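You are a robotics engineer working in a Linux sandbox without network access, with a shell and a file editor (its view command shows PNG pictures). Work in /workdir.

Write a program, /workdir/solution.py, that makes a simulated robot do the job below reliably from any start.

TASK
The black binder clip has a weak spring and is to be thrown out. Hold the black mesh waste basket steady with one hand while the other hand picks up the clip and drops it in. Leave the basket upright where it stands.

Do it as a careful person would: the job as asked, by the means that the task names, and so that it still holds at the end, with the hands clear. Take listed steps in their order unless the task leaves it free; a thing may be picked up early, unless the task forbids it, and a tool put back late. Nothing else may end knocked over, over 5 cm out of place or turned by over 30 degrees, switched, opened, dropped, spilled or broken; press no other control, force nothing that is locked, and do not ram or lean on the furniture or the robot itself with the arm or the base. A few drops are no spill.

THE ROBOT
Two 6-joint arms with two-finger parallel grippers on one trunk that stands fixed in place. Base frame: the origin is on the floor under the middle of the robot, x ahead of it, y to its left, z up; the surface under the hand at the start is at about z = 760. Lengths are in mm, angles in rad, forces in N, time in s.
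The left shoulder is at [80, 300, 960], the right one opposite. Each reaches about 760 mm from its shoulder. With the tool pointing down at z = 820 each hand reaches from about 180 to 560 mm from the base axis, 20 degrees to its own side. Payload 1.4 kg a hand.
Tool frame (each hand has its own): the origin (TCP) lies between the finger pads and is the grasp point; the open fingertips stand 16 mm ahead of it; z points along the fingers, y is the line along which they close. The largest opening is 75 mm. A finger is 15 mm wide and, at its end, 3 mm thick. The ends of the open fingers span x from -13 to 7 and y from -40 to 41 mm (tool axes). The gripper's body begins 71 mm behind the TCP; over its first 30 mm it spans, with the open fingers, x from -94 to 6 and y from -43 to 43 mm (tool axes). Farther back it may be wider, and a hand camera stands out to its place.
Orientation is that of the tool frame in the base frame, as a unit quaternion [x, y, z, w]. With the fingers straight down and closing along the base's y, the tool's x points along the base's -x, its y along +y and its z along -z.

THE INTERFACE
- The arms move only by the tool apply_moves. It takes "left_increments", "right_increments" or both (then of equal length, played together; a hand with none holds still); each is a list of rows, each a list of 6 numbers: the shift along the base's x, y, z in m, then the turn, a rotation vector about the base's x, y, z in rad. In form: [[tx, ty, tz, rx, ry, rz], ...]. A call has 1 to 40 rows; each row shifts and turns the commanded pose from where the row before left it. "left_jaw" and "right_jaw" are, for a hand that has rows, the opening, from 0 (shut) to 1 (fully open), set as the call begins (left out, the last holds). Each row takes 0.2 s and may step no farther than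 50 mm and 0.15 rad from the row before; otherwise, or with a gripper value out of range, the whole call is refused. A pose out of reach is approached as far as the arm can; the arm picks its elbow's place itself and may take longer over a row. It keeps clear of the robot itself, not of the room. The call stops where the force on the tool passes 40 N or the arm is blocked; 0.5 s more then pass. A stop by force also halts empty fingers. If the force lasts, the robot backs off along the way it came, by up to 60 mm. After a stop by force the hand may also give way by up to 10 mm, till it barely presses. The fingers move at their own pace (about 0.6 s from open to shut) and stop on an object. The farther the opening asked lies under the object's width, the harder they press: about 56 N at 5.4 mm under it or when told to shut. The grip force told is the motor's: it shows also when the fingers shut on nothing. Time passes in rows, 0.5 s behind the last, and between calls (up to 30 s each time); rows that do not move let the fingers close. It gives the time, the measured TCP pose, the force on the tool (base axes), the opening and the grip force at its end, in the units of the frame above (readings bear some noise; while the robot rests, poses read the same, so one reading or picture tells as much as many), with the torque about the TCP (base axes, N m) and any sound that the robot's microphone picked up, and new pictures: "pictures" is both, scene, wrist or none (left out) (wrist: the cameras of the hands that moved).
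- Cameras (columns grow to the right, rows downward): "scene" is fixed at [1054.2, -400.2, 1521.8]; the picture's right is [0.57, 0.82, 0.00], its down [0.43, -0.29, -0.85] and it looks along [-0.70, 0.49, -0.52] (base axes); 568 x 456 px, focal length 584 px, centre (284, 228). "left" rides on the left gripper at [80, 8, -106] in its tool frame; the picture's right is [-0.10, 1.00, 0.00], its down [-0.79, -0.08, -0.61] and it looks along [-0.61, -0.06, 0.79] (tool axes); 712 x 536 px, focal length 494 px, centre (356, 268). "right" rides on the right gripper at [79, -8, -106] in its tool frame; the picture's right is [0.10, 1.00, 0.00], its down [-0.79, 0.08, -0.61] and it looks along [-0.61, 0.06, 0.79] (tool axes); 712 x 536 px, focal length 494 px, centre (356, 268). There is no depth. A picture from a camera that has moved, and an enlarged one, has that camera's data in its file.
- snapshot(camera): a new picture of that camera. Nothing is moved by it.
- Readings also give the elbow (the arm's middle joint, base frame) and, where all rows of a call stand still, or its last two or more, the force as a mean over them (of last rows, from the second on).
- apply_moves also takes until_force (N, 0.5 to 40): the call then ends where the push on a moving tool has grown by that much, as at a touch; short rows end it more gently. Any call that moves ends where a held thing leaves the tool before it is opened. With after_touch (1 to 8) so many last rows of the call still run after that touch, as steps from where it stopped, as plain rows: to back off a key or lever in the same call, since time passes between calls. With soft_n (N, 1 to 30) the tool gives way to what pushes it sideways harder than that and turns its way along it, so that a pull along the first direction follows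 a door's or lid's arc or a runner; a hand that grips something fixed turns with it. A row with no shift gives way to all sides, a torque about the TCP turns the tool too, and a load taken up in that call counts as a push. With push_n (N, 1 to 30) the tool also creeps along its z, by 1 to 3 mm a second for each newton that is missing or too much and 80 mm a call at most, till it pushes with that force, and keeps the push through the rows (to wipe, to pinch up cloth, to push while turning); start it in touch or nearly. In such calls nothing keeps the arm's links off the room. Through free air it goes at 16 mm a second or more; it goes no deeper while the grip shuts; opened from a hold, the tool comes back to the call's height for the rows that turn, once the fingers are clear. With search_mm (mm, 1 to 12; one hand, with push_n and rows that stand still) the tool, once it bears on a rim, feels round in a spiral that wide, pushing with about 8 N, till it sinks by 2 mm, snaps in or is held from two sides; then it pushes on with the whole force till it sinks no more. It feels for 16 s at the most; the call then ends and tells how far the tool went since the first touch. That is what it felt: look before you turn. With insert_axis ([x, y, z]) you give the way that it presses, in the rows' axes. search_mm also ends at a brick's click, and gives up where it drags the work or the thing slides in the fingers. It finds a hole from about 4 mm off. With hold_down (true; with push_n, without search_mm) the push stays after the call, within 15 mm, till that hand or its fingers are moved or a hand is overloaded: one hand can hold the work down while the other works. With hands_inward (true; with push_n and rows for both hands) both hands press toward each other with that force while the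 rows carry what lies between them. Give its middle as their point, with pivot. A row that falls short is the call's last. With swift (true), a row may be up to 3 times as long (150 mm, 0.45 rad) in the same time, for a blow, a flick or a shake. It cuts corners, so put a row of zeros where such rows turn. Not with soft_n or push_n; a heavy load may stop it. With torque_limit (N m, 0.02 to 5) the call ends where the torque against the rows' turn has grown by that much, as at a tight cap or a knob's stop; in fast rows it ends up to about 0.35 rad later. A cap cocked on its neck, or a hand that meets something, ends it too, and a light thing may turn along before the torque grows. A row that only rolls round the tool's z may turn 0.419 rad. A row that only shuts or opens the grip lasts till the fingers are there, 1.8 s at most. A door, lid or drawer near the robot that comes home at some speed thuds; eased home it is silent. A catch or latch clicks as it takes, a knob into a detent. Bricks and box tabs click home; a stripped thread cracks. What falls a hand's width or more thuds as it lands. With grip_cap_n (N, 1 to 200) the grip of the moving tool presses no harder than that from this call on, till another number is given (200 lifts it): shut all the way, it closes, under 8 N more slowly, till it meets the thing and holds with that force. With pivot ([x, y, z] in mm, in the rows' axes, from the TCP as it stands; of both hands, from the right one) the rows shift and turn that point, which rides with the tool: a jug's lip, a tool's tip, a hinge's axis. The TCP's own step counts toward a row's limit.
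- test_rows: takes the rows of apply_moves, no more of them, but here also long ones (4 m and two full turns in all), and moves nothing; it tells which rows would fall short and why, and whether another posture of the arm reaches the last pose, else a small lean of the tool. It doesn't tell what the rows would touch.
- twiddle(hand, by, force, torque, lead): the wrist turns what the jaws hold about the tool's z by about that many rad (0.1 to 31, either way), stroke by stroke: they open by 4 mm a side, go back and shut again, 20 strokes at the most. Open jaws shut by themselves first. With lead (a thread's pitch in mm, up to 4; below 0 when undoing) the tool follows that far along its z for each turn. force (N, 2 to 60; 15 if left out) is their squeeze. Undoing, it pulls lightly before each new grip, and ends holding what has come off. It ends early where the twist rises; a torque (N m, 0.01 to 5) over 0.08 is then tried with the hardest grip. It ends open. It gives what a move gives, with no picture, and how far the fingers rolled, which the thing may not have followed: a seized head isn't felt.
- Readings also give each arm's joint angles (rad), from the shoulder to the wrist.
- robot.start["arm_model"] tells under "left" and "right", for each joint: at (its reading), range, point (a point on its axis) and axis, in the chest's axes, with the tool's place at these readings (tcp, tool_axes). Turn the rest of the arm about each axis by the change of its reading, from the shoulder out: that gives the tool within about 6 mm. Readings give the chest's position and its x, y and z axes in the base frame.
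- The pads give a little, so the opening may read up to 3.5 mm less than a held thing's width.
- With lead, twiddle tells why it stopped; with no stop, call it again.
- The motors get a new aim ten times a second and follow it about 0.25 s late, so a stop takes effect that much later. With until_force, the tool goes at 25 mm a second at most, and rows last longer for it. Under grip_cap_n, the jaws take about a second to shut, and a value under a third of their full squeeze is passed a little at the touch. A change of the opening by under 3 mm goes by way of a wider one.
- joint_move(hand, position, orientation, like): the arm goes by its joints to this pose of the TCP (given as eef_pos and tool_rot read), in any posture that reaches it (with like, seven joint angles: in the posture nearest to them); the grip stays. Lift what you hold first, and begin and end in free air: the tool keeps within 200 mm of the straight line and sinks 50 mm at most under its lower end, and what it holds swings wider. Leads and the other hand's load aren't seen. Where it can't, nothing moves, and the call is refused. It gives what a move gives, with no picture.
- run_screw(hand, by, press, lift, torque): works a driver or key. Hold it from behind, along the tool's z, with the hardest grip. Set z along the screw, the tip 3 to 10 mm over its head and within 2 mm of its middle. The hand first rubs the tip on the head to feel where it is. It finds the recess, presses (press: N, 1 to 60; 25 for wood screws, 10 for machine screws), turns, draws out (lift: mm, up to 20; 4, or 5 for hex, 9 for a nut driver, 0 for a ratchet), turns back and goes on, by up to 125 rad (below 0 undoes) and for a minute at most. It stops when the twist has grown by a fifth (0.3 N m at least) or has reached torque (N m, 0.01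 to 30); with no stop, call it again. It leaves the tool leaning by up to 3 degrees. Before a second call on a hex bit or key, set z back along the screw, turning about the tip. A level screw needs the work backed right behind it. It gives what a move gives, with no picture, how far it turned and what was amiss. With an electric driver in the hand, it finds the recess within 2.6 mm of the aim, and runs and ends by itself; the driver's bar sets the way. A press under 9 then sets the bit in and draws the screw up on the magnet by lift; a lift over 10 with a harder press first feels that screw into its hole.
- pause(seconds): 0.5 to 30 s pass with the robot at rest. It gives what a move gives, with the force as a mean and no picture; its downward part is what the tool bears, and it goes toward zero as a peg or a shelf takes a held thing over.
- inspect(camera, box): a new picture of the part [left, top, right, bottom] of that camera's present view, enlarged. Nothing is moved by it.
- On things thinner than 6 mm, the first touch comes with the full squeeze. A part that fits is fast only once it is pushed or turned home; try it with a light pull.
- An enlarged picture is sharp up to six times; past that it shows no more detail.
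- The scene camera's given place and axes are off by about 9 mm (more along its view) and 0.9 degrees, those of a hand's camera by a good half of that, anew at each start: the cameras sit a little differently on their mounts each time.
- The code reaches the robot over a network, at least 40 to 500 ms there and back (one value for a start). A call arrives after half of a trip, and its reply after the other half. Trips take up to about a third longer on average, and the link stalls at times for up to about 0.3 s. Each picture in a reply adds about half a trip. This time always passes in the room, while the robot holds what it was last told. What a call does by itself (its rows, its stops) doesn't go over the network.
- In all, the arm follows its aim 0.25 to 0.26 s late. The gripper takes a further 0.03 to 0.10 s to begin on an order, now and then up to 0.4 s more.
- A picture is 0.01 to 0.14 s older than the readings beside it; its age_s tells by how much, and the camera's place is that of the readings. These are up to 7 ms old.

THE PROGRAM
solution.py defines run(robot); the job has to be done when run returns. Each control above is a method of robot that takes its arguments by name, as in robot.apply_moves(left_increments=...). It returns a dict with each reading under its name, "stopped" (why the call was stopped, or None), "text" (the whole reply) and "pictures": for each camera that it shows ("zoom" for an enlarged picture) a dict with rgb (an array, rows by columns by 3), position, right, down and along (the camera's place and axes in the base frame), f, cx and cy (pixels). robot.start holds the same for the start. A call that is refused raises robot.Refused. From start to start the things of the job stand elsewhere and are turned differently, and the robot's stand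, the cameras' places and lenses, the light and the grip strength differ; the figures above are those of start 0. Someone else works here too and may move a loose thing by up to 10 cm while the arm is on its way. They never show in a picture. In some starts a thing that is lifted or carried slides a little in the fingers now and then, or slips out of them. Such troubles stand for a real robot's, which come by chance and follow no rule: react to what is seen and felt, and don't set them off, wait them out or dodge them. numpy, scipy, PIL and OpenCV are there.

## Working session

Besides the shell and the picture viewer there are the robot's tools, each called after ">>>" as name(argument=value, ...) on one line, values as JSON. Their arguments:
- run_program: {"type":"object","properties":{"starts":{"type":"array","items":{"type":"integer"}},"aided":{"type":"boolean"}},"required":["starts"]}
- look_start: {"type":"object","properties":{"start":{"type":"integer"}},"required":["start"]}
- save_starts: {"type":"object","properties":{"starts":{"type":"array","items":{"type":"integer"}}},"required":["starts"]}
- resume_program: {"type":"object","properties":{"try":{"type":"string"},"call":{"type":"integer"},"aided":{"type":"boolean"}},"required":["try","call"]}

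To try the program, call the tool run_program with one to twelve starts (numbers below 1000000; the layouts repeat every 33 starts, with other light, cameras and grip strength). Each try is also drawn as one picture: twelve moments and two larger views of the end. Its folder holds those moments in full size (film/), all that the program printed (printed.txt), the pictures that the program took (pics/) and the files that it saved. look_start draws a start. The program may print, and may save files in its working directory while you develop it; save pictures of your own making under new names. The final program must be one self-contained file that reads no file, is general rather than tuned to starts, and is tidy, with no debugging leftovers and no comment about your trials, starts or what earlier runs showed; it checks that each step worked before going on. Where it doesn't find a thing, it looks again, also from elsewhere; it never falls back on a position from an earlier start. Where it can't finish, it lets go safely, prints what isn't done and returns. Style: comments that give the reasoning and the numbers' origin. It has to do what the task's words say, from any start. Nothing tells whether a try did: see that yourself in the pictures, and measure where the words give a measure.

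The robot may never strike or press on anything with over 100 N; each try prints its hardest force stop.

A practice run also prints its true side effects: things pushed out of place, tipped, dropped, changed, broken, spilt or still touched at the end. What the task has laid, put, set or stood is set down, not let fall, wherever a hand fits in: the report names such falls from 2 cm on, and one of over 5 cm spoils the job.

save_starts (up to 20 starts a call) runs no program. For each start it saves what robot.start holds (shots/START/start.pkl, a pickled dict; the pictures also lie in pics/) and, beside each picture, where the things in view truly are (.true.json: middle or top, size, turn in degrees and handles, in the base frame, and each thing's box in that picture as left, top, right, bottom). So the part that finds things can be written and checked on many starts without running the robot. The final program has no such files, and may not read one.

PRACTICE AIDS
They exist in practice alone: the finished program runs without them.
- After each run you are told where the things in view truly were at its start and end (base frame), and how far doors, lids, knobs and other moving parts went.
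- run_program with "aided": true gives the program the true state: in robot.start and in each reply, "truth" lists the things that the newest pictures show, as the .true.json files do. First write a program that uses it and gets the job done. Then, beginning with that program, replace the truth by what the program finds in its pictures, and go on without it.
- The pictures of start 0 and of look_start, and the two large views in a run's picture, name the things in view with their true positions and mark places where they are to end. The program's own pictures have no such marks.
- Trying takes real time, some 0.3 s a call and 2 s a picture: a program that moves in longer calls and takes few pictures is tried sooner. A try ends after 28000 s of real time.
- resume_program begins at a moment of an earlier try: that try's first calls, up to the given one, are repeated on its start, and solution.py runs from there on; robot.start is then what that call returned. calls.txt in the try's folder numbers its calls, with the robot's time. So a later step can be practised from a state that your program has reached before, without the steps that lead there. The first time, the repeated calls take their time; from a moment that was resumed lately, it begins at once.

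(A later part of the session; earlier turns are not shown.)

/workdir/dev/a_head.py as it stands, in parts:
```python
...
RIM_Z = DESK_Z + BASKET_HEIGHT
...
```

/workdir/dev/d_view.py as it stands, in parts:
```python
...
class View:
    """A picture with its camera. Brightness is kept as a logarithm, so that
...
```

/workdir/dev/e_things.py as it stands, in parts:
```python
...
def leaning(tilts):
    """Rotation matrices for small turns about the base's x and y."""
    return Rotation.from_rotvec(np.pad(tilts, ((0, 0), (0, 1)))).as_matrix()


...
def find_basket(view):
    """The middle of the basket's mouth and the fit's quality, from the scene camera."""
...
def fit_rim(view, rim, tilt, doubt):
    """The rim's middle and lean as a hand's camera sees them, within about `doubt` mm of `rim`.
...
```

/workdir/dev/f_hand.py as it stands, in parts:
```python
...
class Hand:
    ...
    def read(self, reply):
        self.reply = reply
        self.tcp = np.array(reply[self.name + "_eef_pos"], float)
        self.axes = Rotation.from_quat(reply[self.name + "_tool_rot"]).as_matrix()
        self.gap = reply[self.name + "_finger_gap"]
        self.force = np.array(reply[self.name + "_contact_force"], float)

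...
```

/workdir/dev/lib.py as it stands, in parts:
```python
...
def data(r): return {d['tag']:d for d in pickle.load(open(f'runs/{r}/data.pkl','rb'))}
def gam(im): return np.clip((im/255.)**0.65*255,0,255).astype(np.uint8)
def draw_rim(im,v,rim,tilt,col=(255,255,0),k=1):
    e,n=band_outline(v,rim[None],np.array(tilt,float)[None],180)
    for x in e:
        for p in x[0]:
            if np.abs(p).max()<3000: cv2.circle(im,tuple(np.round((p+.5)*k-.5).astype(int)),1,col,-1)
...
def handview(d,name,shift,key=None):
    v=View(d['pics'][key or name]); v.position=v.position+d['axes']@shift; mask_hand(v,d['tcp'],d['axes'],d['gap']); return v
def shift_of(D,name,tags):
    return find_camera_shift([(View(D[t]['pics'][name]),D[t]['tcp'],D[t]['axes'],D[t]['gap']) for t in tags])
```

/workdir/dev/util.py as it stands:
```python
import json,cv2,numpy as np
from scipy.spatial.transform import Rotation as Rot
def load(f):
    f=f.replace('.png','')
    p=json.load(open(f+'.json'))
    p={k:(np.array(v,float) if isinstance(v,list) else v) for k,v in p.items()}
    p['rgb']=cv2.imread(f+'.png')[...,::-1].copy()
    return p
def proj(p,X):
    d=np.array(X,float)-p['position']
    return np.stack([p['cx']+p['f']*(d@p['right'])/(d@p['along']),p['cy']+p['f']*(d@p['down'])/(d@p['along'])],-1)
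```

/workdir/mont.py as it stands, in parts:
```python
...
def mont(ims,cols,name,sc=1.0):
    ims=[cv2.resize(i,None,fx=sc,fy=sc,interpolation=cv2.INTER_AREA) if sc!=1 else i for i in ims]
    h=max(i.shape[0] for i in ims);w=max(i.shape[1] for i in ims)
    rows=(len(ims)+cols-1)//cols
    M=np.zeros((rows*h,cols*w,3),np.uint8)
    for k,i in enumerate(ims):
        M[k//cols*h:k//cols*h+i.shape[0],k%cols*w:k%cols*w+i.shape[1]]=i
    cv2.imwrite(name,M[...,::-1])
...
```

```bash
cd /workdir && cat dev/c_poses.py dev/d_view.py dev/e_things.py
```

```text
# ------------------------------------------------------------ choice of poses

def shortfall(value, wanted, scale):
    """Penalty that grows with the square of what `value` lacks."""
    return (np.maximum(0, wanted - value) / scale) ** 2


def reach_cost(arm, tcp, axes):
    """Postures for these poses and a cost for being near the arm's limits.

    Some reach and joint travel must be left for the corrections by camera.
    """
    posture, spare = arm.solve(tcp, axes)
    margin = arm.margin(posture)
    cost = shortfall(spare, 25, 10) + shortfall(margin, 0.2, 0.08)
    return posture, np.where((spare > 3) & (margin > 0.03), cost, np.inf)


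def choose_hold(arm, rim, clip, other_arm):
    """Where and how to pinch the rim: its azimuth round the basket and the tool's axes.

    The fingers close across the wall and lean along it, as the wrist cannot
    point straight down at this height. The side away from the clip is best.
    """
    azimuth, tilt, sense = grid(np.radians(np.arange(0, 360, 4)),
                                np.radians(np.arange(10, 71, 5)), [0, 1])
    axes = tool_axes(azimuth + np.pi * sense, tilt)
    tcp = rim + level(azimuth) * HOLD_RADIUS - UP * HOLD_DEPTH
    posture, cost = reach_cost(arm, tcp, axes)
    cost += reach_cost(arm, tcp + UP * HOLD_HOVER, axes)[1]
    room = clearance(*arm.balls(posture, MAX_GAP), rim, other_arm, DESK_Z)
    cost += shortfall(room[:, 6:].min(-1), 25, 8) + (tilt / 0.7) ** 2 + (posture[:, 4] / 0.5) ** 2
    cost += 1.5 * level(azimuth) @ unit((clip - rim) * [1, 1, 0])
    best = np.argmin(cost)
    if not np.isfinite(cost[best]):
        raise Trouble("the basket's rim is out of reach")
    return azimuth[best], axes[best]


def choose_grasp(arm, spot, across, rim, other_arm):
    """Tool axes and their cost for pinching the clip at `spot` along the azimuth `across`.

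    Far from the shoulder the tool has to lean, and may have to close askew;
    the light clip then turns square as the fingers meet it.
    """
    skew, sense, tilt, cant = grid(np.radians(np.arange(-40, 41, 5)), [0, 1],
                                   np.radians(np.arange(-30, 46, 3)),
                                   np.radians(np.arange(-12, 13, 3)))
    axes = tool_axes(across + skew + np.pi * sense, tilt, cant)
    tcp = spot + grasp_offset(axes)
    posture, cost = reach_cost(arm, tcp, axes)
    centres, radii = arm.balls(posture, CLIP_GAP)
    room = clearance(centres, radii, rim, other_arm, -np.inf).min(-1)
    height = (centres[..., 2] - radii - spot[2])[:, 6:].min(-1)
    cost += shortfall(room, 35, 8) + shortfall(height, 35, 20)
    cost += (skew / 0.25) ** 2 + (cant / 0.11) ** 2 + (tilt / 0.6) ** 2
    cost[(room < 4) | (height < 4)] = np.inf
    best = np.argmin(cost)
    INFO.update(skew=skew[best],tilt=tilt[best],cant=cant[best],room=room[best],height=height[best],q=posture[best],spare=arm.solve(tcp[best],axes[best])[1]) #DBG
    return axes[best], cost[best]


def grasp_offset(axes):
    """From the point on the desk under the clip to the TCP, with the fingertips on the desk."""
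    return UP * 5 - axes[..., 2] * 11


def choose_drop(arm, rim, other_arm):
    """A pose low over the basket's mouth, with the closing line level so the clip falls free."""
    dx, dy, rise, closing, tilt = grid(np.arange(-75, 76, 25), np.arange(-75, 76, 25),
                                       np.arange(0, 161, 20), np.radians(np.arange(0, 360, 20)),
                                       np.radians(np.arange(20, 81, 10)))
    inside = np.hypot(dx, dy) <= 75
    tcp = (rim + np.stack([dx, dy, rise], -1))[inside]
    axes = tool_axes(closing[inside], tilt[inside])
    posture, cost = reach_cost(arm, tcp, axes)
    usable = np.isfinite(cost)
    if not usable.any():
        raise Trouble("the basket's mouth is out of reach")
    tcp, axes, posture, cost = tcp[usable], axes[usable], posture[usable], cost[usable]
    room = clearance(*arm.balls(posture, CLIP_GAP), rim, other_arm, DESK_Z).min(-1)
    cost += shortfall(room, 40, 8) + (posture[:, 4] / 0.5) ** 2 + (1 + axes[:, 2, 2]) ** 2 * 2
    cost += (((tcp - rim) / [45, 45, 60]) ** 2).sum(-1)
    best = np.argmin(cost)
    INFO.update(room=room[best],q=posture[best]) #DBG
    return tcp[best], axes[best]
# -------------------------------------------------------------------- vision

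class View:
    """A picture with its camera. Brightness is kept as a logarithm, so that
    contrasts are ratios and do not depend on the light or the exposure."""

    def __init__(self, picture):
        self.position = np.array(picture["position"], float)
        self.basis = np.array([picture[k] for k in ("right", "down", "along")], float)
        self.f = picture["f"]
        self.centre = np.array([picture["cx"], picture["cy"]]) - 0.5
        self.grey = picture["rgb"].astype(np.float32).mean(-1)
        self.open = np.ones(self.grey.shape, np.float32)      # 0 where the own hand is
        self.blurs = {}
        self.picture = picture #DBG

    def project(self, points):
        """Pixels of points, and the pixels per mm there."""
        local = (points - self.position) @ self.basis.T
        scale = self.f / np.maximum(local[..., 2], 1e-3)
        return self.centre + local[..., :2] * scale[..., None], scale

    def shade(self, blur):
        if blur not in self.blurs:
            self.blurs[blur] = np.log(cv2.GaussianBlur(self.grey, (0, 0), blur) + 8)
        return self.blurs[blur]

    @staticmethod
    def sample(image, pixels, border=cv2.BORDER_REPLICATE):
        flat = np.clip(pixels, -9, 9999).astype(np.float32).reshape(-1, 2)
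        padded = np.resize(flat, (len(flat) // 1024 + 1, 1024, 2))
        values = cv2.remap(image, padded, None, cv2.INTER_LINEAR, borderMode=border)
        return values.ravel()[:len(flat)].reshape(pixels.shape[:-1])

    def sees(self, pixels):
        """1 for pixels inside the picture and not behind the own hand, else 0."""
        return self.sample(self.open, pixels, cv2.BORDER_CONSTANT)

    def contrast(self, pixels, normals, reach):
        """How much brighter it is `reach` pixels along the normals than against them."""
        shade = self.shade(reach / 2)
        return (self.sample(shade, pixels + reach * normals)
                - self.sample(shade, pixels - reach * normals))


def turn_left(vectors):
    """Unit normals of directions in a picture."""
    normals = np.stack([vectors[..., 1], -vectors[..., 0]], -1)
    return normals / (np.linalg.norm(normals, axis=-1, keepdims=True) + 1e-9)


def climb(score, start, spread, reaches, count=120, rounds=5):
    """Maximise score(candidates, reach) by the cross-entropy method, coarse to fine."""
    random = np.random.default_rng(0)
    best = np.array(start, float)
    shape = np.diag(np.asarray(spread, float) ** 2)
    for reach in reaches:
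        for _ in range(rounds):
            tries = random.multivariate_normal(best, shape, count)
            tries[0] = best
            scores = score(tries, reach)
            elite = tries[np.argsort(-scores)[:count // 8]]
            shape = 0.35 * shape + 0.65 * (elite - best).T @ (elite - best) / len(elite)
            best = elite[:5].mean(0)
    return best, score(best[None], reaches[-1])[0]


def peaks(scores, spacing, count):
    """Flat indices of the highest local maxima of a gridded score."""
    top = np.flatnonzero(scores == ndimage.maximum_filter(scores, spacing))
    return top[np.argsort(-scores.ravel()[top])[:count]]


# The outline of a finger's end as its hand's camera sees it: tool x, distance
# outward from the gripping face, tool z. Fitted to pictures of the fingers.
FINGER_OUTLINE = np.array([[-30.5, 0, -20], [-4.4, 0, 16], [6.7, 0, 16], [6.7, 3, 16],
                           [5.6, 7.4, -5], [6.6, 13.3, -25]])


def finger_score(view, tcp, axes, gap, shifts, reach):
    """How well the fingers' outline fits if the camera sits `shifts` off its given place."""
    total = 0
    for side in (-1, 1):
        corners = (FINGER_OUTLINE + [0, gap / 2, 0]) * [1, side, 1]
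        corners = view.project(tcp + (corners - shifts[:, None]) @ axes.T)[0]
        edges = np.diff(corners, axis=1)[:, :, None]
        pixels = corners[:, :-1, None] + edges * np.linspace(0.05, 0.95, 10)[:, None]
        contrast = view.contrast(pixels, side * turn_left(edges), reach)
        # The fingers are dark, but the carpet and the basket can be darker.
        evidence = np.abs(np.tanh(contrast / 0.3).mean(-1) + 0.1) - 0.1
        total = total + evidence @ [2, 1, 0.7, 1.5, 1.5] / 13.4
    return total


def find_camera_shift(sightings):
    """A hand camera's true place less its given one (tool axes), from views of its fingers."""
    def score(shifts, reach):
        fit = np.mean([finger_score(*sighting, shifts, reach) for sighting in sightings], axis=0)
        return fit - 0.01 * ((shifts / 5) ** 2).sum(-1)      # mounts differ by about 5 mm

    steps = np.arange(-14, 15, 2.0)
    shifts = np.stack(grid(steps, steps, steps), -1)
    starts = shifts[peaks(score(shifts, 5).reshape(3 * [len(steps)]), 3, 3)]
    return max((climb(score, s, [1.5] * 3, (3, 1.5), 80) for s in starts), key=lambda r: r[1])


def mask_hand(view, tcp, axes, gap):
    """Mark the part of a hand camera's view that its own fingers and their slide cover."""
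    foot = [[-55, 0, -55], [-55, 32, -55], [7, 32, -55], [7, 0, -55]]
    parts = [(np.vstack([FINGER_OUTLINE, foot]) + [0, gap / 2, 0]) * [1, side, 1] for side in (-1, 1)]
    parts.append(np.stack(grid([-94, -35], [-70, 70], [-55, -70]), -1))
    for part in parts:
        pixels = view.project(tcp + part @ axes.T)[0]
        cv2.fillConvexPoly(view.open, cv2.convexHull(pixels.astype(np.int32)), 0)
    view.open = cv2.erode(view.open, np.ones((7, 7)))
# ---------------------------------------------------------------- the basket

# The band under the rim is taken as the hull of two rings. For each: the radius
# of its middle line, its depth under the rim's top and half its thickness.
BAND = np.array([[126.0, 4.0, 4.0], [125.0, 14.0, 2.0]])


def leaning(tilts):
    """Rotation matrices for small turns about the base's x and y."""
    return Rotation.from_rotvec(np.pad(tilts, ((0, 0), (0, 1)))).as_matrix()


def band_outline(view, rims, tilts, count):
    """Pixels along the band's two edges, and the normals that point out of it."""
    ring = level(np.arange(count) * 2 * np.pi / count)
    turn = leaning(tilts).transpose(0, 2, 1)
    lines = [view.project(rims[:, None] + (ring * radius - UP * depth) @ turn)
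             for radius, depth, _ in BAND]
    (upper, scale), (lower, _) = lines
    normals = turn_left(np.roll(upper, -1, 1) - np.roll(upper, 1, 1))
    drop = ((lower - upper) * normals).sum(-1)
    thick = BAND[0, 2] * scale, BAND[1, 2] * scale
    edges = [np.where((side * drop + thick[1] > thick[0])[..., None],
                      lower + side * normals * thick[1][..., None],
                      upper + side * normals * thick[0][..., None]) for side in (1, -1)]
    return edges, [normals, -normals]


def rim_score(view, rims, tilts, reach, count=180):
    """Evidence for a rim: a dark, plain band between two unbroken edges.

    Contrast is averaged along short arcs before its sign is dropped, which
    cancels the mesh's own texture and allows a lighter or darker background.
    """
    edges, normals = band_outline(view, rims, tilts, count)
    middle = (edges[0] + edges[1]) / 2
    seen = view.sees(middle) * view.sees(edges[0]) * view.sees(edges[1])

    def arcs(values):
        return (values * seen).reshape(len(rims), -1, 4).mean(-1)

    evidence = sum(np.abs(arcs(np.tanh(view.contrast(edge, normal, reach) / 0.3)))
                   for edge, normal in zip(edges, normals))
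    shade = view.sample(view.shade(1.0), middle)
    rough = np.abs(shade - np.roll(shade, 1, 1))
    bright = np.maximum(0, shade - np.log(90))
    return (evidence - arcs(0.4 + np.tanh(rough / 0.25) + 2 * bright)).mean(-1)


def find_basket(view):
    """The middle of the basket's mouth and the fit's quality, from the scene camera."""
    def score(places, reach):
        rims = np.column_stack([places[:, :2], RIM_Z + places[:, 2]])
        # The floor of the basket is a solid black disc.
        floor = view.project(rims[:, None] - UP * (BASKET_HEIGHT - 10)
                             + 0.7 * FOOT_RADIUS * level(np.arange(12) * np.pi / 6))[0]
        bright = np.maximum(0, view.sample(view.shade(2.0), floor) - np.log(70)) * view.sees(floor)
        return (rim_score(view, rims, np.zeros((len(rims), 2)), reach, 96)
                - bright.mean(-1) - 0.03 * (places[:, 2] / 12) ** 2)

    xs, ys = np.arange(250, 850, 5.0), np.arange(-550, 550, 5.0)
    places = np.stack(grid(xs, ys, [0]), -1)
    scores = np.concatenate([score(part, 2) for part in np.array_split(places, 20)])
    starts = places[peaks(scores.reshape(len(xs), -1), 7, 6)]
    place, quality = max((climb(score, s, [3, 3, 6], (2, 1.2), 64) for s in starts),
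                         key=lambda r: r[1])
    return place + UP * RIM_Z, quality


def fit_rim(view, rim, tilt, doubt):
    """The rim's middle and lean as a hand's camera sees them, within about `doubt` mm of `rim`.

    The lean is that of the hand: it is up to 6 degrees off its readings.
    """
    def score(poses, reach):
        prior = (((poses[:, :3] - rim) / doubt) ** 2).sum(-1) + (((poses[:, 3:] - tilt) / 0.05) ** 2).sum(-1)
        return rim_score(view, poses[:, :3], poses[:, 3:], reach) - 0.004 * prior

    steps = np.linspace(-2, 2, 17) * doubt
    poses = np.stack(grid(*(steps + r for r in rim), *tilt[:, None]), -1)
    scores = np.concatenate([score(part, 7) for part in np.array_split(poses, 8)])
    starts = poses[peaks(scores.reshape(3 * [len(steps)]), 3, 4)]
    pose, quality = max((climb(score, s, [4, 4, 4, 0.025, 0.025], (7, 4, 2)) for s in starts),
                        key=lambda r: r[1])
    return pose[:3], pose[3:], quality


# ------------------------------------------------------------------ the clip

# The clip's black body is a prism 32 mm long. Its section, about its middle,
# has y toward the wire handles; fitted to enlarged pictures.
CLIP_WIDTH = 32.0
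CLIP_SECTION = np.array([[-9, -8.5], [6, -8.5], [13, -1.5], [13, 1.5], [6, 8.5], [-9, 8.5]])

# The ways it can lie (flat, on its back, on one end): the turn from its own
# axes, the height of its middle, and its width along x, where it is pinched.
RESTS = [(np.eye(3), 8.5, 32.0),
         (Rotation.from_euler("x", 90, degrees=True).as_matrix(), 9.0, 32.0),
         (Rotation.from_euler("y", 90, degrees=True).as_matrix(), 16.0, 17.0)]


def clip_outline(view, poses, rest):
    """Points, outward normals and weights along the outline of the clip's body.

    A pose is the point on the desk under it, its yaw and the camera's lean.
    """
    turn, height, _ = RESTS[rest]
    yaw = Rotation.from_rotvec(poses[:, 3:4] * UP).as_matrix()
    axes = leaning(poses[:, 4:6]) @ yaw @ turn
    middle = poses[:, :3] + UP * height
    n = len(CLIP_SECTION)
    corners = np.vstack([np.column_stack([np.full(n, s * CLIP_WIDTH / 2), CLIP_SECTION]) for s in (-1, 1)])
    i, j = np.arange(n), (np.arange(n) + 1) % n
    # An edge is on the outline where just one of its two faces is turned to the camera.
    eye = np.einsum("ni,nij->nj", view.position - middle, axes)
    sides = ((eye[:, None, 1:] - CLIP_SECTION) * turn_left(CLIP_SECTION[j] - CLIP_SECTION)).sum(-1) > 0
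    ends = [s * eye[:, :1] > CLIP_WIDTH / 2 for s in (-1, 1)]
    on_outline = np.hstack([sides ^ ends[0], sides ^ ends[1], sides ^ np.roll(sides, 1, 1)])
    pixels = view.project(middle[:, None] + corners @ axes.transpose(0, 2, 1))[0]
    first = pixels[:, np.r_[i, i + n, i]]
    edges = pixels[:, np.r_[j, j + n, i + n]] - first
    normals = turn_left(edges)
    normals *= np.sign(((first - pixels.mean(1, keepdims=True)) * normals).sum(-1))[..., None]
    lengths = np.linalg.norm(edges, axis=-1) * on_outline
    points = first[:, :, None] + edges[:, :, None] * np.linspace(0.08, 0.92, 7)[:, None]
    return points, normals[:, :, None], (lengths / lengths.sum(-1, keepdims=True))[..., None] / 7


def clip_score(view, poses, rest, reach):
    """The share of the clip's outline along which dark meets light."""
    points, normals, weights = clip_outline(view, poses, rest)
    evidence = np.tanh(view.contrast(points, normals, reach) / 0.7)
    return (evidence * view.sees(points) * weights).sum((1, 2))


def dark_spots(view, centre, radius, count):
    """Places on the desk near `centre` that show a clip-sized dark patch in light surroundings."""
    steps = np.arange(-radius, radius + 1, 4.0)
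    spots = centre + np.stack(grid(steps, steps, [0]), -1)
    pixels, scale = view.project(spots + UP * 8)
    ring = level(np.arange(16) * np.pi / 8)[:, :2] * scale[:, None, None]
    shade = view.shade(1.0)
    inside = view.sample(shade, pixels[:, None] + 5 * ring).mean(-1)
    outside = np.percentile(view.sample(shade, pixels[:, None] + 26 * ring), 30, axis=-1)
    scores = (outside - inside) * view.sees(pixels) * (scale < 12)
    scores = ndimage.gaussian_filter(scores.reshape(len(steps), -1), 1.0)
    return [spots[k] for k in peaks(scores, 9, count) if scores.flat[k] > 0.25]


def fit_clip(view, spot, doubt, rests=range(len(RESTS))):
    """Pose, way of lying and fit quality of the clip near `spot`, whose height is good to `doubt` mm."""
    scale = view.project(spot)[1]
    coarse, fine = max(3 * scale, 2), max(0.5 * scale, 1.5)
    ray = unit(spot + UP * 8 - view.position)
    frame = np.array([unit(np.cross(ray, UP)), unit(np.cross(np.cross(ray, UP), ray)), ray])
    depth = min(doubt / abs(ray[2]), 25)

    def poses_of(values):         # places count across and along the line of sight
        return np.column_stack([spot + values[:, :3] @ frame, values[:, 3:]])

    fits = []
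    for rest in rests:
        def score(values, reach):
            poses = poses_of(values)
            prior = ((poses[:, 2] - spot[2]) / doubt) ** 2 + ((poses[:, 4:] / 0.05) ** 2).sum(-1)
            return clip_score(view, poses, rest, reach) - 0.006 * prior - 0.04 * (rest > 0)

        across, yaws = np.arange(-9, 10, 3.0), np.arange(24) * np.pi / 12
        values = np.stack(grid(yaws, across, across, [-depth, 0, depth], [0], [0]), -1)[:, [1, 2, 3, 0, 4, 5]]
        scores = score(values, coarse).reshape(len(yaws), -1)
        by_yaw = scores.max(1)
        tops = np.flatnonzero(by_yaw == ndimage.maximum_filter(by_yaw, 3, mode="wrap"))
        for k in tops[np.argsort(-by_yaw[tops])[:3]]:
            start = values.reshape(len(yaws), -1, 6)[k, scores[k].argmax()]
            best, quality = climb(score, start, [2, 2, depth * 0.7, 0.15, 0.03, 0.03],
                                  (coarse, (coarse * fine) ** 0.5, fine), 64)
            fits.append((poses_of(best[None])[0], rest, quality))
    return max(fits, key=lambda fit: fit[2])
```

```bash
cd /workdir && cat dev/f_hand.py dev/dbg.py dev/x_aided.py dev/lib.py dev/show.py dev/t7.py
```

```text
# -------------------------------------------------------------------- motion

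class Hand:
    """One hand: its latest readings and the ways to move it."""

    def __init__(self, robot, name):
        self.robot, self.name = robot, name
        self.arm = Arm(robot.start["arm_model"][name], np.array(robot.start["chest position"]))
        self.read(robot.start)
        self.aim = self.tcp.copy(), Rotation.from_matrix(self.axes)      # the commanded pose

    def read(self, reply):
        self.reply = reply
        self.tcp = np.array(reply[self.name + "_eef_pos"], float)
        self.axes = Rotation.from_quat(reply[self.name + "_tool_rot"]).as_matrix()
        self.gap = reply[self.name + "_finger_gap"]
        self.force = np.array(reply[self.name + "_contact_force"], float)

    def posture(self):
        return self.arm.solve(self.tcp, self.axes)[0]

    def balls(self):
        return self.arm.balls(self.posture(), self.gap)

    def play(self, rows, gap=None, **options):
        """Run rows (mm and rad); returns why they were stopped, or None."""
        rows = np.array(rows, float)
        for row in rows:
            self.aim = self.aim[0] + row[:3], Rotation.from_rotvec(row[3:]) * self.aim[1]
        rows[:, :3] /= 1000
        if gap is not None:
            options[self.name + "_jaw"] = gap / MAX_GAP
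        for first in range(0, len(rows), 40):
            options[self.name + "_increments"] = rows[first:first + 40].tolist()
            self.read(self.robot.apply_moves(**options))
            dbg_call(self, rows[first:first + 40], options) #DBG
            if self.reply["stopped"]:
                self.aim = self.tcp.copy(), Rotation.from_matrix(self.axes)
                return self.reply["stopped"]
        return None

    def set_gap(self, gap, **options):
        return self.play(np.zeros((3, 6)), gap, **options)

    def trace(self, points, axes, pace, **options):
        """Move through a dense list of poses at about `pace` mm a row, easing in and out."""
        turns = Rotation.from_matrix(axes)
        # A turn of 1 rad counts as 330 mm, so a row of 33 mm turns by 0.1 rad at most.
        steps = np.maximum(np.linalg.norm(np.diff(points, axis=0), axis=1),
                           330 * (turns[1:] * turns[:-1].inv()).magnitude())
        way = np.append(0, np.cumsum(steps + 1e-9))
        count = int(np.ceil(way[-1] / pace)) + 2
        speed = np.minimum(np.minimum(np.arange(count), np.arange(count)[::-1]) + 1, 3)
        marks = np.append(0, np.cumsum(speed)) / speed.sum() * way[-1]
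        index = np.interp(marks, way, np.arange(len(way)))
        points = np.stack([np.interp(marks, way, points[:, i]) for i in range(3)], -1)
        turns = Slerp(np.arange(len(way)), turns)(index)
        rows = np.hstack([np.diff(points, axis=0), (turns[1:] * turns[:-1].inv()).as_rotvec()])
        return self.play(np.vstack([rows, np.zeros(6)]), **options)

    def go_straight(self, tcp, axes=None, pace=20, **options):
        axes = self.axes if axes is None else axes
        return self.trace(np.array([self.tcp, tcp]), np.array([self.axes, axes]), pace, **options)

    def go_round(self, tcp, axes, room, pace=28, **options):
        """Move to a pose along a planned path that keeps clear of the room."""
        path = plan_path(self.arm, self.posture(), self.arm.solve(tcp, axes)[0], self.gap, room)
        points, turns = self.arm.frames(path)[4:]
        # The command starts where the last one ended, not where the tool came to rest.
        fade = np.linspace(1, 0, len(path))[:, None]
        twist = (self.aim[1] * Rotation.from_matrix(self.axes).inv()).as_rotvec()
        points = points + fade * (self.aim[0] - self.tcp)
        turns = Rotation.from_rotvec(fade * twist).as_matrix() @ turns
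        return self.trace(points, turns, pace, **options)

    def settle(self, tcp, axes, within=1.5, tries=8):
        """Friction leaves the tool up to 10 mm short: nudge it till it reads `tcp`."""
        for _ in range(tries):
            miss = tcp - self.tcp
            turn = Rotation.from_matrix(axes @ self.axes.T).as_rotvec()
            if np.linalg.norm(miss) < within and np.linalg.norm(turn) < 0.02:
                break
            step = np.append(miss, 0.6 * turn) / 2
            if self.play([step, step, np.zeros(6)]):
                break

    def look(self):
        return self.robot.snapshot(camera=self.name)["pictures"][self.name]
import pickle,builtins
_log=open('log.txt','w')
def log(*a): builtins.print(*a,file=_log); _log.flush()
INFO={}; LOG=[]
np.set_printoptions(precision=1,suppress=True,linewidth=170)
def dbg_call(h,rows,opt):
    r=h.reply
    extra={k:v for k,v in opt.items() if 'incr' not in k}
    snd=[l for l in r['text'].split('\n') if not l.startswith(('left_','right_','chest','time_s','left joints','right joints','truth'))]
    log(f"  t={r['time_s']} {h.name} n={len(rows)} d={rows[:,:3].sum(0)*1e3} {extra} -> {h.tcp} lag {h.aim[0]-h.tcp} gap {h.gap} grip {r[h.name+'_grip_force']} F {h.force} {r['stopped'] or ''} {snd or ''}")
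def dbg_truth(r,name):
    for o in r.get('truth',[]):
        if o['name']==name: return o
def dbg_save(name,obj):
    pickle.dump(obj,open(name+'.pkl','wb'))
def dbg_zoom(robot,cam,p,X,half):
    d=np.array(X,float)-p['position']; u=np.array([p['cx']+p['f']*(d@p['right'])/(d@p['along']),p['cy']+p['f']*(d@p['down'])/(d@p['along'])])
    H,W=p['rgb'].shape[:2]; h=min(max(half*p['f']/(d@p['along']),H/12),H/2); w=h*W/H
    u=np.clip(u,[w,h],[W-w,H-h])
    return robot.inspect(camera=cam,box=[int(u[0]-w),int(u[1]-h),int(u[0]+w),int(u[1]+h)])
HOLD_RADIUS=126;HOLD_DEPTH=10;HOLD_HOVER=70;CLIP_GAP=60
def tr(r,n):
    o=dbg_truth(r,n); return o and (o['centre'],o['yaw'],o['tilt'])
def run(robot):
    s=robot.start; sc=s['pictures']['scene']; data=[]
    def keep(tag,h,r=None):
        r=r or h.reply
        data.append(dict(tag=tag,tcp=h.tcp,axes=h.axes,gap=h.gap,pics=r['pictures'],clip=dbg_truth(r,'binder clip'),basket=dbg_truth(r,'waste paper basket')))
    B=dbg_truth(s,'waste paper basket'); C=dbg_truth(s,'binder clip')
    rim=np.array(B['centre'][:2]+[RIM_Z]); clip=np.array(C['centre'][:2]+[DESK_Z]); yaw=np.radians(C['yaw'])
    L,R=Hand(robot,'left'),Hand(robot,'right'); keep('startL',L); keep('startR',R)
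    keep('scenezoom',L,dbg_zoom(robot,'scene',sc,clip+UP*8,40))
    az,ax=choose_hold(R.arm,rim,clip,L.balls())
    tcp=rim+level(az)*HOLD_RADIUS-UP*HOLD_DEPTH
    oth=L.balls()
    R.go_round(tcp+UP*80,ax,lambda c,r:clearance(c,r,rim,oth,DESK_Z+40),pictures='both'); keep('rim80',R); log(tr(R.reply,'waste paper basket'))
    R.go_straight(tcp+UP*40,ax,pictures='wrist'); keep('rim40',R)
    R.go_straight(tcp,ax,pace=12); R.settle(tcp,ax); keep('rim0',R,robot.snapshot(camera='right'))
    R.set_gap(0,grip_cap_n=12); R.set_gap(0,pictures='wrist'); keep('held',R); log(tr(R.reply,'waste paper basket'))
    r=robot.snapshot(camera='scene'); keep('sceneheld',R,r)
    C=dbg_truth(r,'binder clip') or C; log(C); yaw=np.radians(C['yaw']); clip=np.array(C['centre'][:2]+[DESK_Z])-15*level(yaw+np.pi/2)
    oth=R.balls(); room=lambda c,r:clearance(c,r,rim,oth,DESK_Z+10)
    gx,c=choose_grasp(L.arm,clip,yaw,rim,oth); log(INFO)
    g=clip+grasp_offset(gx)
    L.go_round(g+UP*50-gx[:,2]*60,gx,room,pictures='wrist'); keep('clip100',L); log(tr(L.reply,'binder clip'))
    C=dbg_truth(L.reply,'binder clip') or C; yaw=np.radians(C['yaw']); clip=np.array(C['centre'][:2]+[DESK_Z])-15*level(yaw+np.pi/2)
    gx,c=choose_grasp(L.arm,clip,yaw,rim,oth); g=clip+grasp_offset(gx)
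    L.go_straight(g+UP*35,gx,pictures='wrist'); keep('clip35',L)
    keep('clipzoom',L,dbg_zoom(robot,'left',L.reply['pictures']['left'],clip+UP*8,45))
    L.go_straight(g+UP*15,gx,gap=CLIP_GAP); L.settle(g+UP*15,gx); log('want',g)
    for k in range(10):
        L.play([[0,0,-4,0,0,0],[0]*6,[0]*6])
        if L.force[2]>7: break
    keep('clip0',L,robot.snapshot(camera='left'))
    L.set_gap(0,grip_cap_n=200,pictures='wrist'); keep('shut',L)
    L.go_straight(L.tcp+UP*80,pace=12,pictures='wrist'); keep('lifted',L); log(tr(L.reply,'binder clip'))
    dp,dx=choose_drop(L.arm,rim,oth)
    L.go_round(dp,dx,room,pictures='both'); log('want',dp); keep('over',L)
    L.set_gap(CLIP_GAP,pictures='both'); log(tr(L.reply,'binder clip')); keep('dropped',L)
    L.go_straight(L.tcp+UP*60-L.axes[:,2]*60)
    R.set_gap(60); R.go_straight(R.tcp+UP*80,pace=12)
    dbg_save('data',data)
import sys,pickle,time,glob,os; sys.path[:0]=['.','dev']
for f in ['a_head','b_arm','c_poses','d_view','e_things']:
    if os.path.exists(f'dev/{f}.py'): exec(open(f'dev/{f}.py').read())
INFO={}
from summ import truth
from mont import mont
np.set_printoptions(precision=1,suppress=True,linewidth=170)
def start(s): return pickle.load(open(f'shots/{s}/start.pkl','rb'))
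def data(r): return {d['tag']:d for d in pickle.load(open(f'runs/{r}/data.pkl','rb'))}
def gam(im): return np.clip((im/255.)**0.65*255,0,255).astype(np.uint8)
def draw_rim(im,v,rim,tilt,col=(255,255,0),k=1):
    e,n=band_outline(v,rim[None],np.array(tilt,float)[None],180)
    for x in e:
        for p in x[0]:
            if np.abs(p).max()<3000: cv2.circle(im,tuple(np.round((p+.5)*k-.5).astype(int)),1,col,-1)
def draw_clip(im,v,pose,rest,col=(255,255,0),k=1):
    P,n,w=clip_outline(v,pose[None],rest)
    for p,ww in zip(P[0],w[0]):
        if ww[0]>0: cv2.polylines(im,[np.round((p+.5)*k-.5).astype(np.int32)],False,col,1)
def handview(d,name,shift,key=None):
    v=View(d['pics'][key or name]); v.position=v.position+d['axes']@shift; mask_hand(v,d['tcp'],d['axes'],d['gap']); return v
def shift_of(D,name,tags):
    return find_camera_shift([(View(D[t]['pics'][name]),D[t]['tcp'],D[t]['axes'],D[t]['gap']) for t in tags])
import sys,pickle; sys.path[:0]=['.','dev']
from util import *; from mont import mont
runs=sys.argv[1].split(','); tags=sys.argv[2].split(','); sc=float(sys.argv[3]); ims=[]
for r in runs:
    D={d['tag']:d for d in pickle.load(open(f'runs/{r}/data.pkl','rb'))}
    for t in tags:
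        t,_,c=t.partition(':'); d=D[t]; p=d['pics'][c] if c else [v for k,v in d['pics'].items() if k!='scene' or len(d['pics'])==1][0]
        im=p['rgb'].copy(); cv2.putText(im,f"{r[4:]} {t} {d['clip']['centre'] if d['clip'] else ''}",(5,25),0,.8,(255,255,0),2); ims.append(im)
mont(ims,int(sys.argv[4]) if len(sys.argv)>4 else len(tags),'pics/m.png',sc)
exec(open('dev/lib.py').read())
for s in range(33):
    d=start(s); T=truth(s); v=View(d['pictures']['scene']); t0=time.time()
    rim,q=find_basket(v); t1=time.time()
    C=T['binder clip']; c=np.array(C['centre'][:2]+[DESK_Z])-15*level(np.radians(C['yaw']+90))
    sp=dark_spots(v,np.append(rim[:2],DESK_Z),480,6)
    F=[fit_clip(v,x,6,[0]) for x in sp]
    print(s,'rim err',rim-(T['waste paper basket']['centre'][:2]+[RIM_Z]),f'q {q:.2f} {t1-t0:.1f}s |',' '.join(f"{np.linalg.norm(f[0][:3]-c):.0f}:{f[2]:.2f}" for f in F),f"yaw {(np.degrees(F[0][0][3])-C['yaw']+90)%180-90:.0f} {time.time()-t1:.1f}s")
```

```bash
cd /workdir && python3 dev/show.py 005_start8,005_start25,005_start13 rim80:right,rim40,rim0,held 0.6 && cat mont.py mm.py summ.py; nproc
```

```text
import pickle,sys,cv2,numpy as np
def mont(ims,cols,name,sc=1.0):
    ims=[cv2.resize(i,None,fx=sc,fy=sc,interpolation=cv2.INTER_AREA) if sc!=1 else i for i in ims]
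    h=max(i.shape[0] for i in ims);w=max(i.shape[1] for i in ims)
    rows=(len(ims)+cols-1)//cols
    M=np.zeros((rows*h,cols*w,3),np.uint8)
    for k,i in enumerate(ims):
        M[k//cols*h:k//cols*h+i.shape[0],k%cols*w:k%cols*w+i.shape[1]]=i
    cv2.imwrite(name,M[...,::-1])
if __name__=='__main__':
    cam=sys.argv[1]; S=eval(sys.argv[2])
    ims=[]
    for s in S:
        im=pickle.load(open(f'shots/{s}/start.pkl','rb'))['pictures'][cam]['rgb'].copy()
        cv2.putText(im,str(s),(5,25),0,0.9,(255,255,0),2); ims.append(im)
    mont(ims,int(sys.argv[3]),'pics/m.png',float(sys.argv[4]))
import sys,cv2
from mont import mont
cols=int(sys.argv[1]);sc=float(sys.argv[2])
ims=[]
for f in sys.argv[3:]:
    im=cv2.imread(f)[...,::-1].copy(); n=f.split('/'); cv2.putText(im,(n[1][4:]+' ' if n[0]=='runs' else '')+n[-1][:-4],(5,22),0,0.7,(255,255,0),2); ims.append(im)
mont(ims,cols,'pics/m.png',sc)
import json,pickle,glob,sys,numpy as np
def truth(s):
    T={}
    for c in ['scene','left','right']:
        t=json.load(open(f'shots/{s}/pics/000_{c}.true.json'))['things']
        for o in t: T.setdefault(o['name'],o)
    return T
if __name__=='__main__':
  for s in sorted(int(p.split('/')[1]) for p in glob.glob('shots/*')):
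    d=pickle.load(open(f'shots/{s}/start.pkl','rb'))
    T=truth(s)
    b=T['waste paper basket'];c=T['binder clip'];m=T.get('computer mouse',{})
    print(s,'L',np.round(d['left_eef_pos']).astype(int),'R',np.round(d['right_eef_pos']).astype(int),'B',b['centre'][:2],b['yaw'],'C',c['centre'],c['yaw'],'d',round(np.hypot(*(np.array(b['centre'][:2])-c['centre'][:2]))),'M',m.get('centre'),m.get('size'),m.get('yaw'))
2
```

View /workdir/pics/m.png

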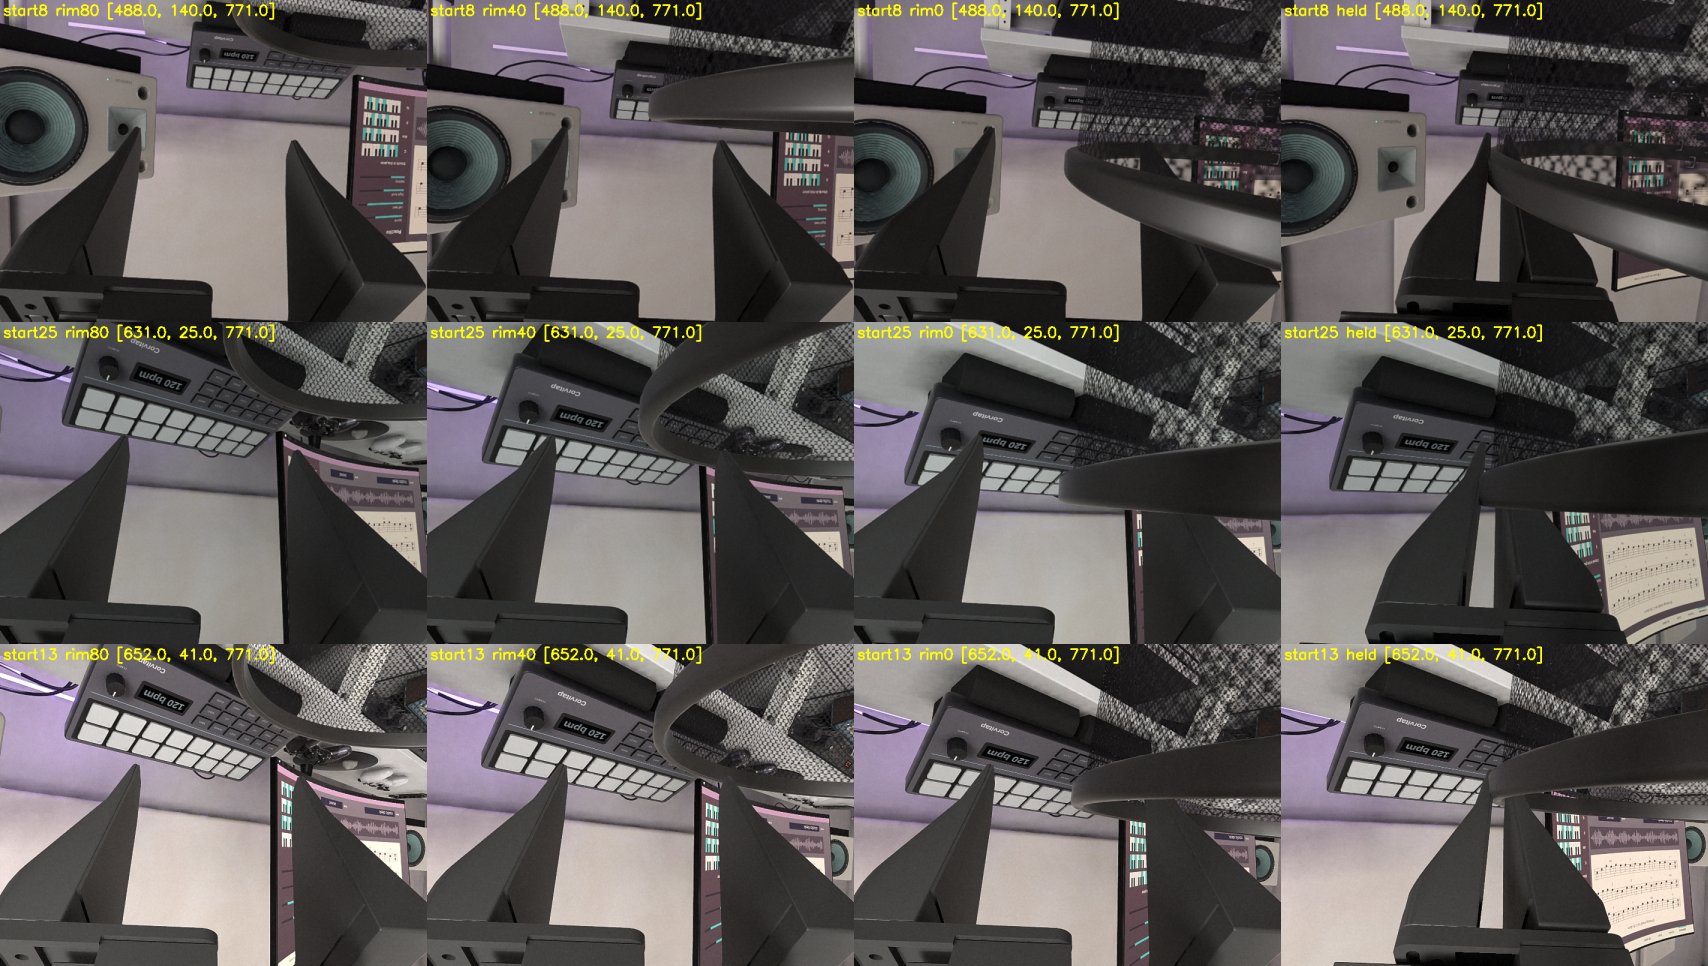

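```bash
cd /workdir && cat > dev/t8.py <<'E'
exec(open('dev/lib.py').read())
ims=[]
for r in sys.argv[1].split(','):
    D=data('005_start'+r)
    sh,q=shift_of(D,'right',['startR','rim80','rim40']); print(r,'shift',sh,q)
    rim0,q=find_basket(View(D['startR']['pics']['scene'])); 
    tr=np.array(D['startR']['basket']['centre'][:2]+[RIM_Z]); print(' scene',rim0-tr,q)
    rim,tilt=rim0,np.zeros(2)
    for t in ['rim80','rim40','rim0','held']:
        v=handview(D[t],'right',sh); t0=time.time()
        rim,tilt,q=fit_rim(v,rim,tilt,15)
        d=D[t]['tcp']-rim; n=leaning(tilt[None])[0]; dl=n.T@d
        print(' ',t,rim-tr,np.degrees(tilt),f'{q:.2f} tcp r {np.hypot(*dl[:2]):.1f} z {dl[2]:.1f} {time.time()-t0:.1f}s')
        im=gam(v.picture['rgb']); draw_rim(im,v,rim,tilt); ims.append(im)
mont(ims,4,'pics/m.png',0.6)
E
python3 dev/t8.py 8,25,13
```

```text
8 shift [ 6.4 -1.9 -1.5] 0.7449379767897913
 scene [-18.1  13.1  -2.5] 1.037184084299349
  rim80 [27.8 13.4 -6.4] [-1.1  1.8] 0.21 tcp r 144.3 z 77.8 0.5s
  rim40 [44.3 31.4 -3.4] [-1.   1.1] 0.25 tcp r 160.0 z 19.5 0.5s
  rim0 [70.3 42.3 -4.8] [-0.7 -3.3] 0.34 tcp r 176.7 z -3.6 0.5s
  held [79.8 56.9 -8. ] [-0.3 -5.2] 0.28 tcp r 190.1 z 3.0 0.5s
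25 shift [-5.4  2.1  5.3] 0.6389055968991124
 scene [  9.2  17.4 -10.7] 0.794719336933997
  rim80 [32.7 -3.8 -8.5] [ 2.2 -0.6] 0.28 tcp r 131.4 z 84.7 0.6s
  rim40 [49.1 -0.1 -8.8] [ 0.8 -2.7] 0.20 tcp r 141.3 z 38.0 0.6s
  rim0 [41.8 -3.8  4.3] [ 0.4 -1.5] 0.13 tcp r 135.4 z -11.7 0.6s
  held [25.9 -1.5  6.6] [ 0.2 -2.6] 0.15 tcp r 126.0 z -13.7 0.5s
13 shift [ 0.1 -3.   2.4] 0.6182588594136144
 scene [11.  11.5  7.3] 0.7370735835080322
  rim80 [ 27.8   3.2 -14.1] [5. 3.] 0.31 tcp r 132.9 z 92.6 0.5s
  rim40 [ 47.5   1.9 -16.6] [5. 2.] 0.19 tcp r 140.8 z 49.6 0.5s
  rim0 [ 43.   -3.5 -14.7] [1.  3.1] 0.21 tcp r 137.0 z 2.5 0.5s
  held [23.6  6.2 -6.2] [3.3 2.5] 0.22 tcp r 130.7 z 4.1 0.6s
```

View /workdir/pics/m.png

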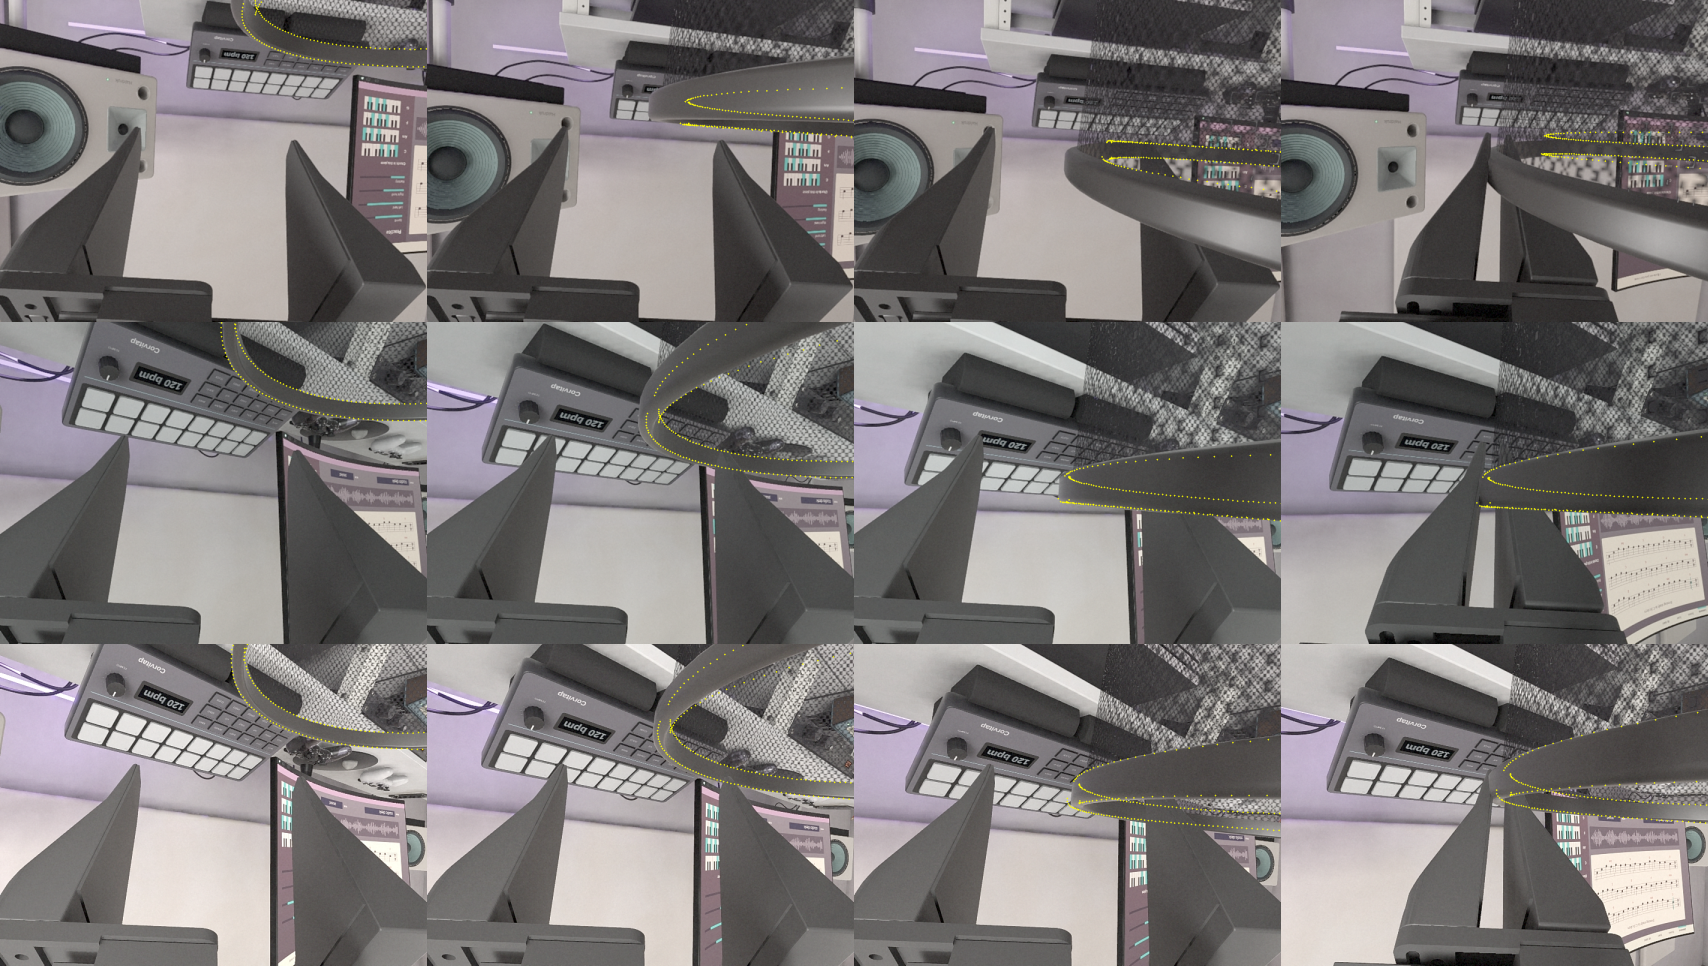

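```bash
cd /workdir && cat > dev/t9.py <<'E'
exec(open('dev/lib.py').read())
ims=[]
for r,t in [('8','rim40'),('8','rim0'),('25','rim0'),('0','rim40'),('22','rim40'),('26','rim0')]:
    D=data('005_start'+r); ims.append(gam(D[t]['pics']['right']['rgb']))
mont(ims,3,'pics/m.png',0.9)
E
python3 dev/t9.py
```

```text
(no output)
```

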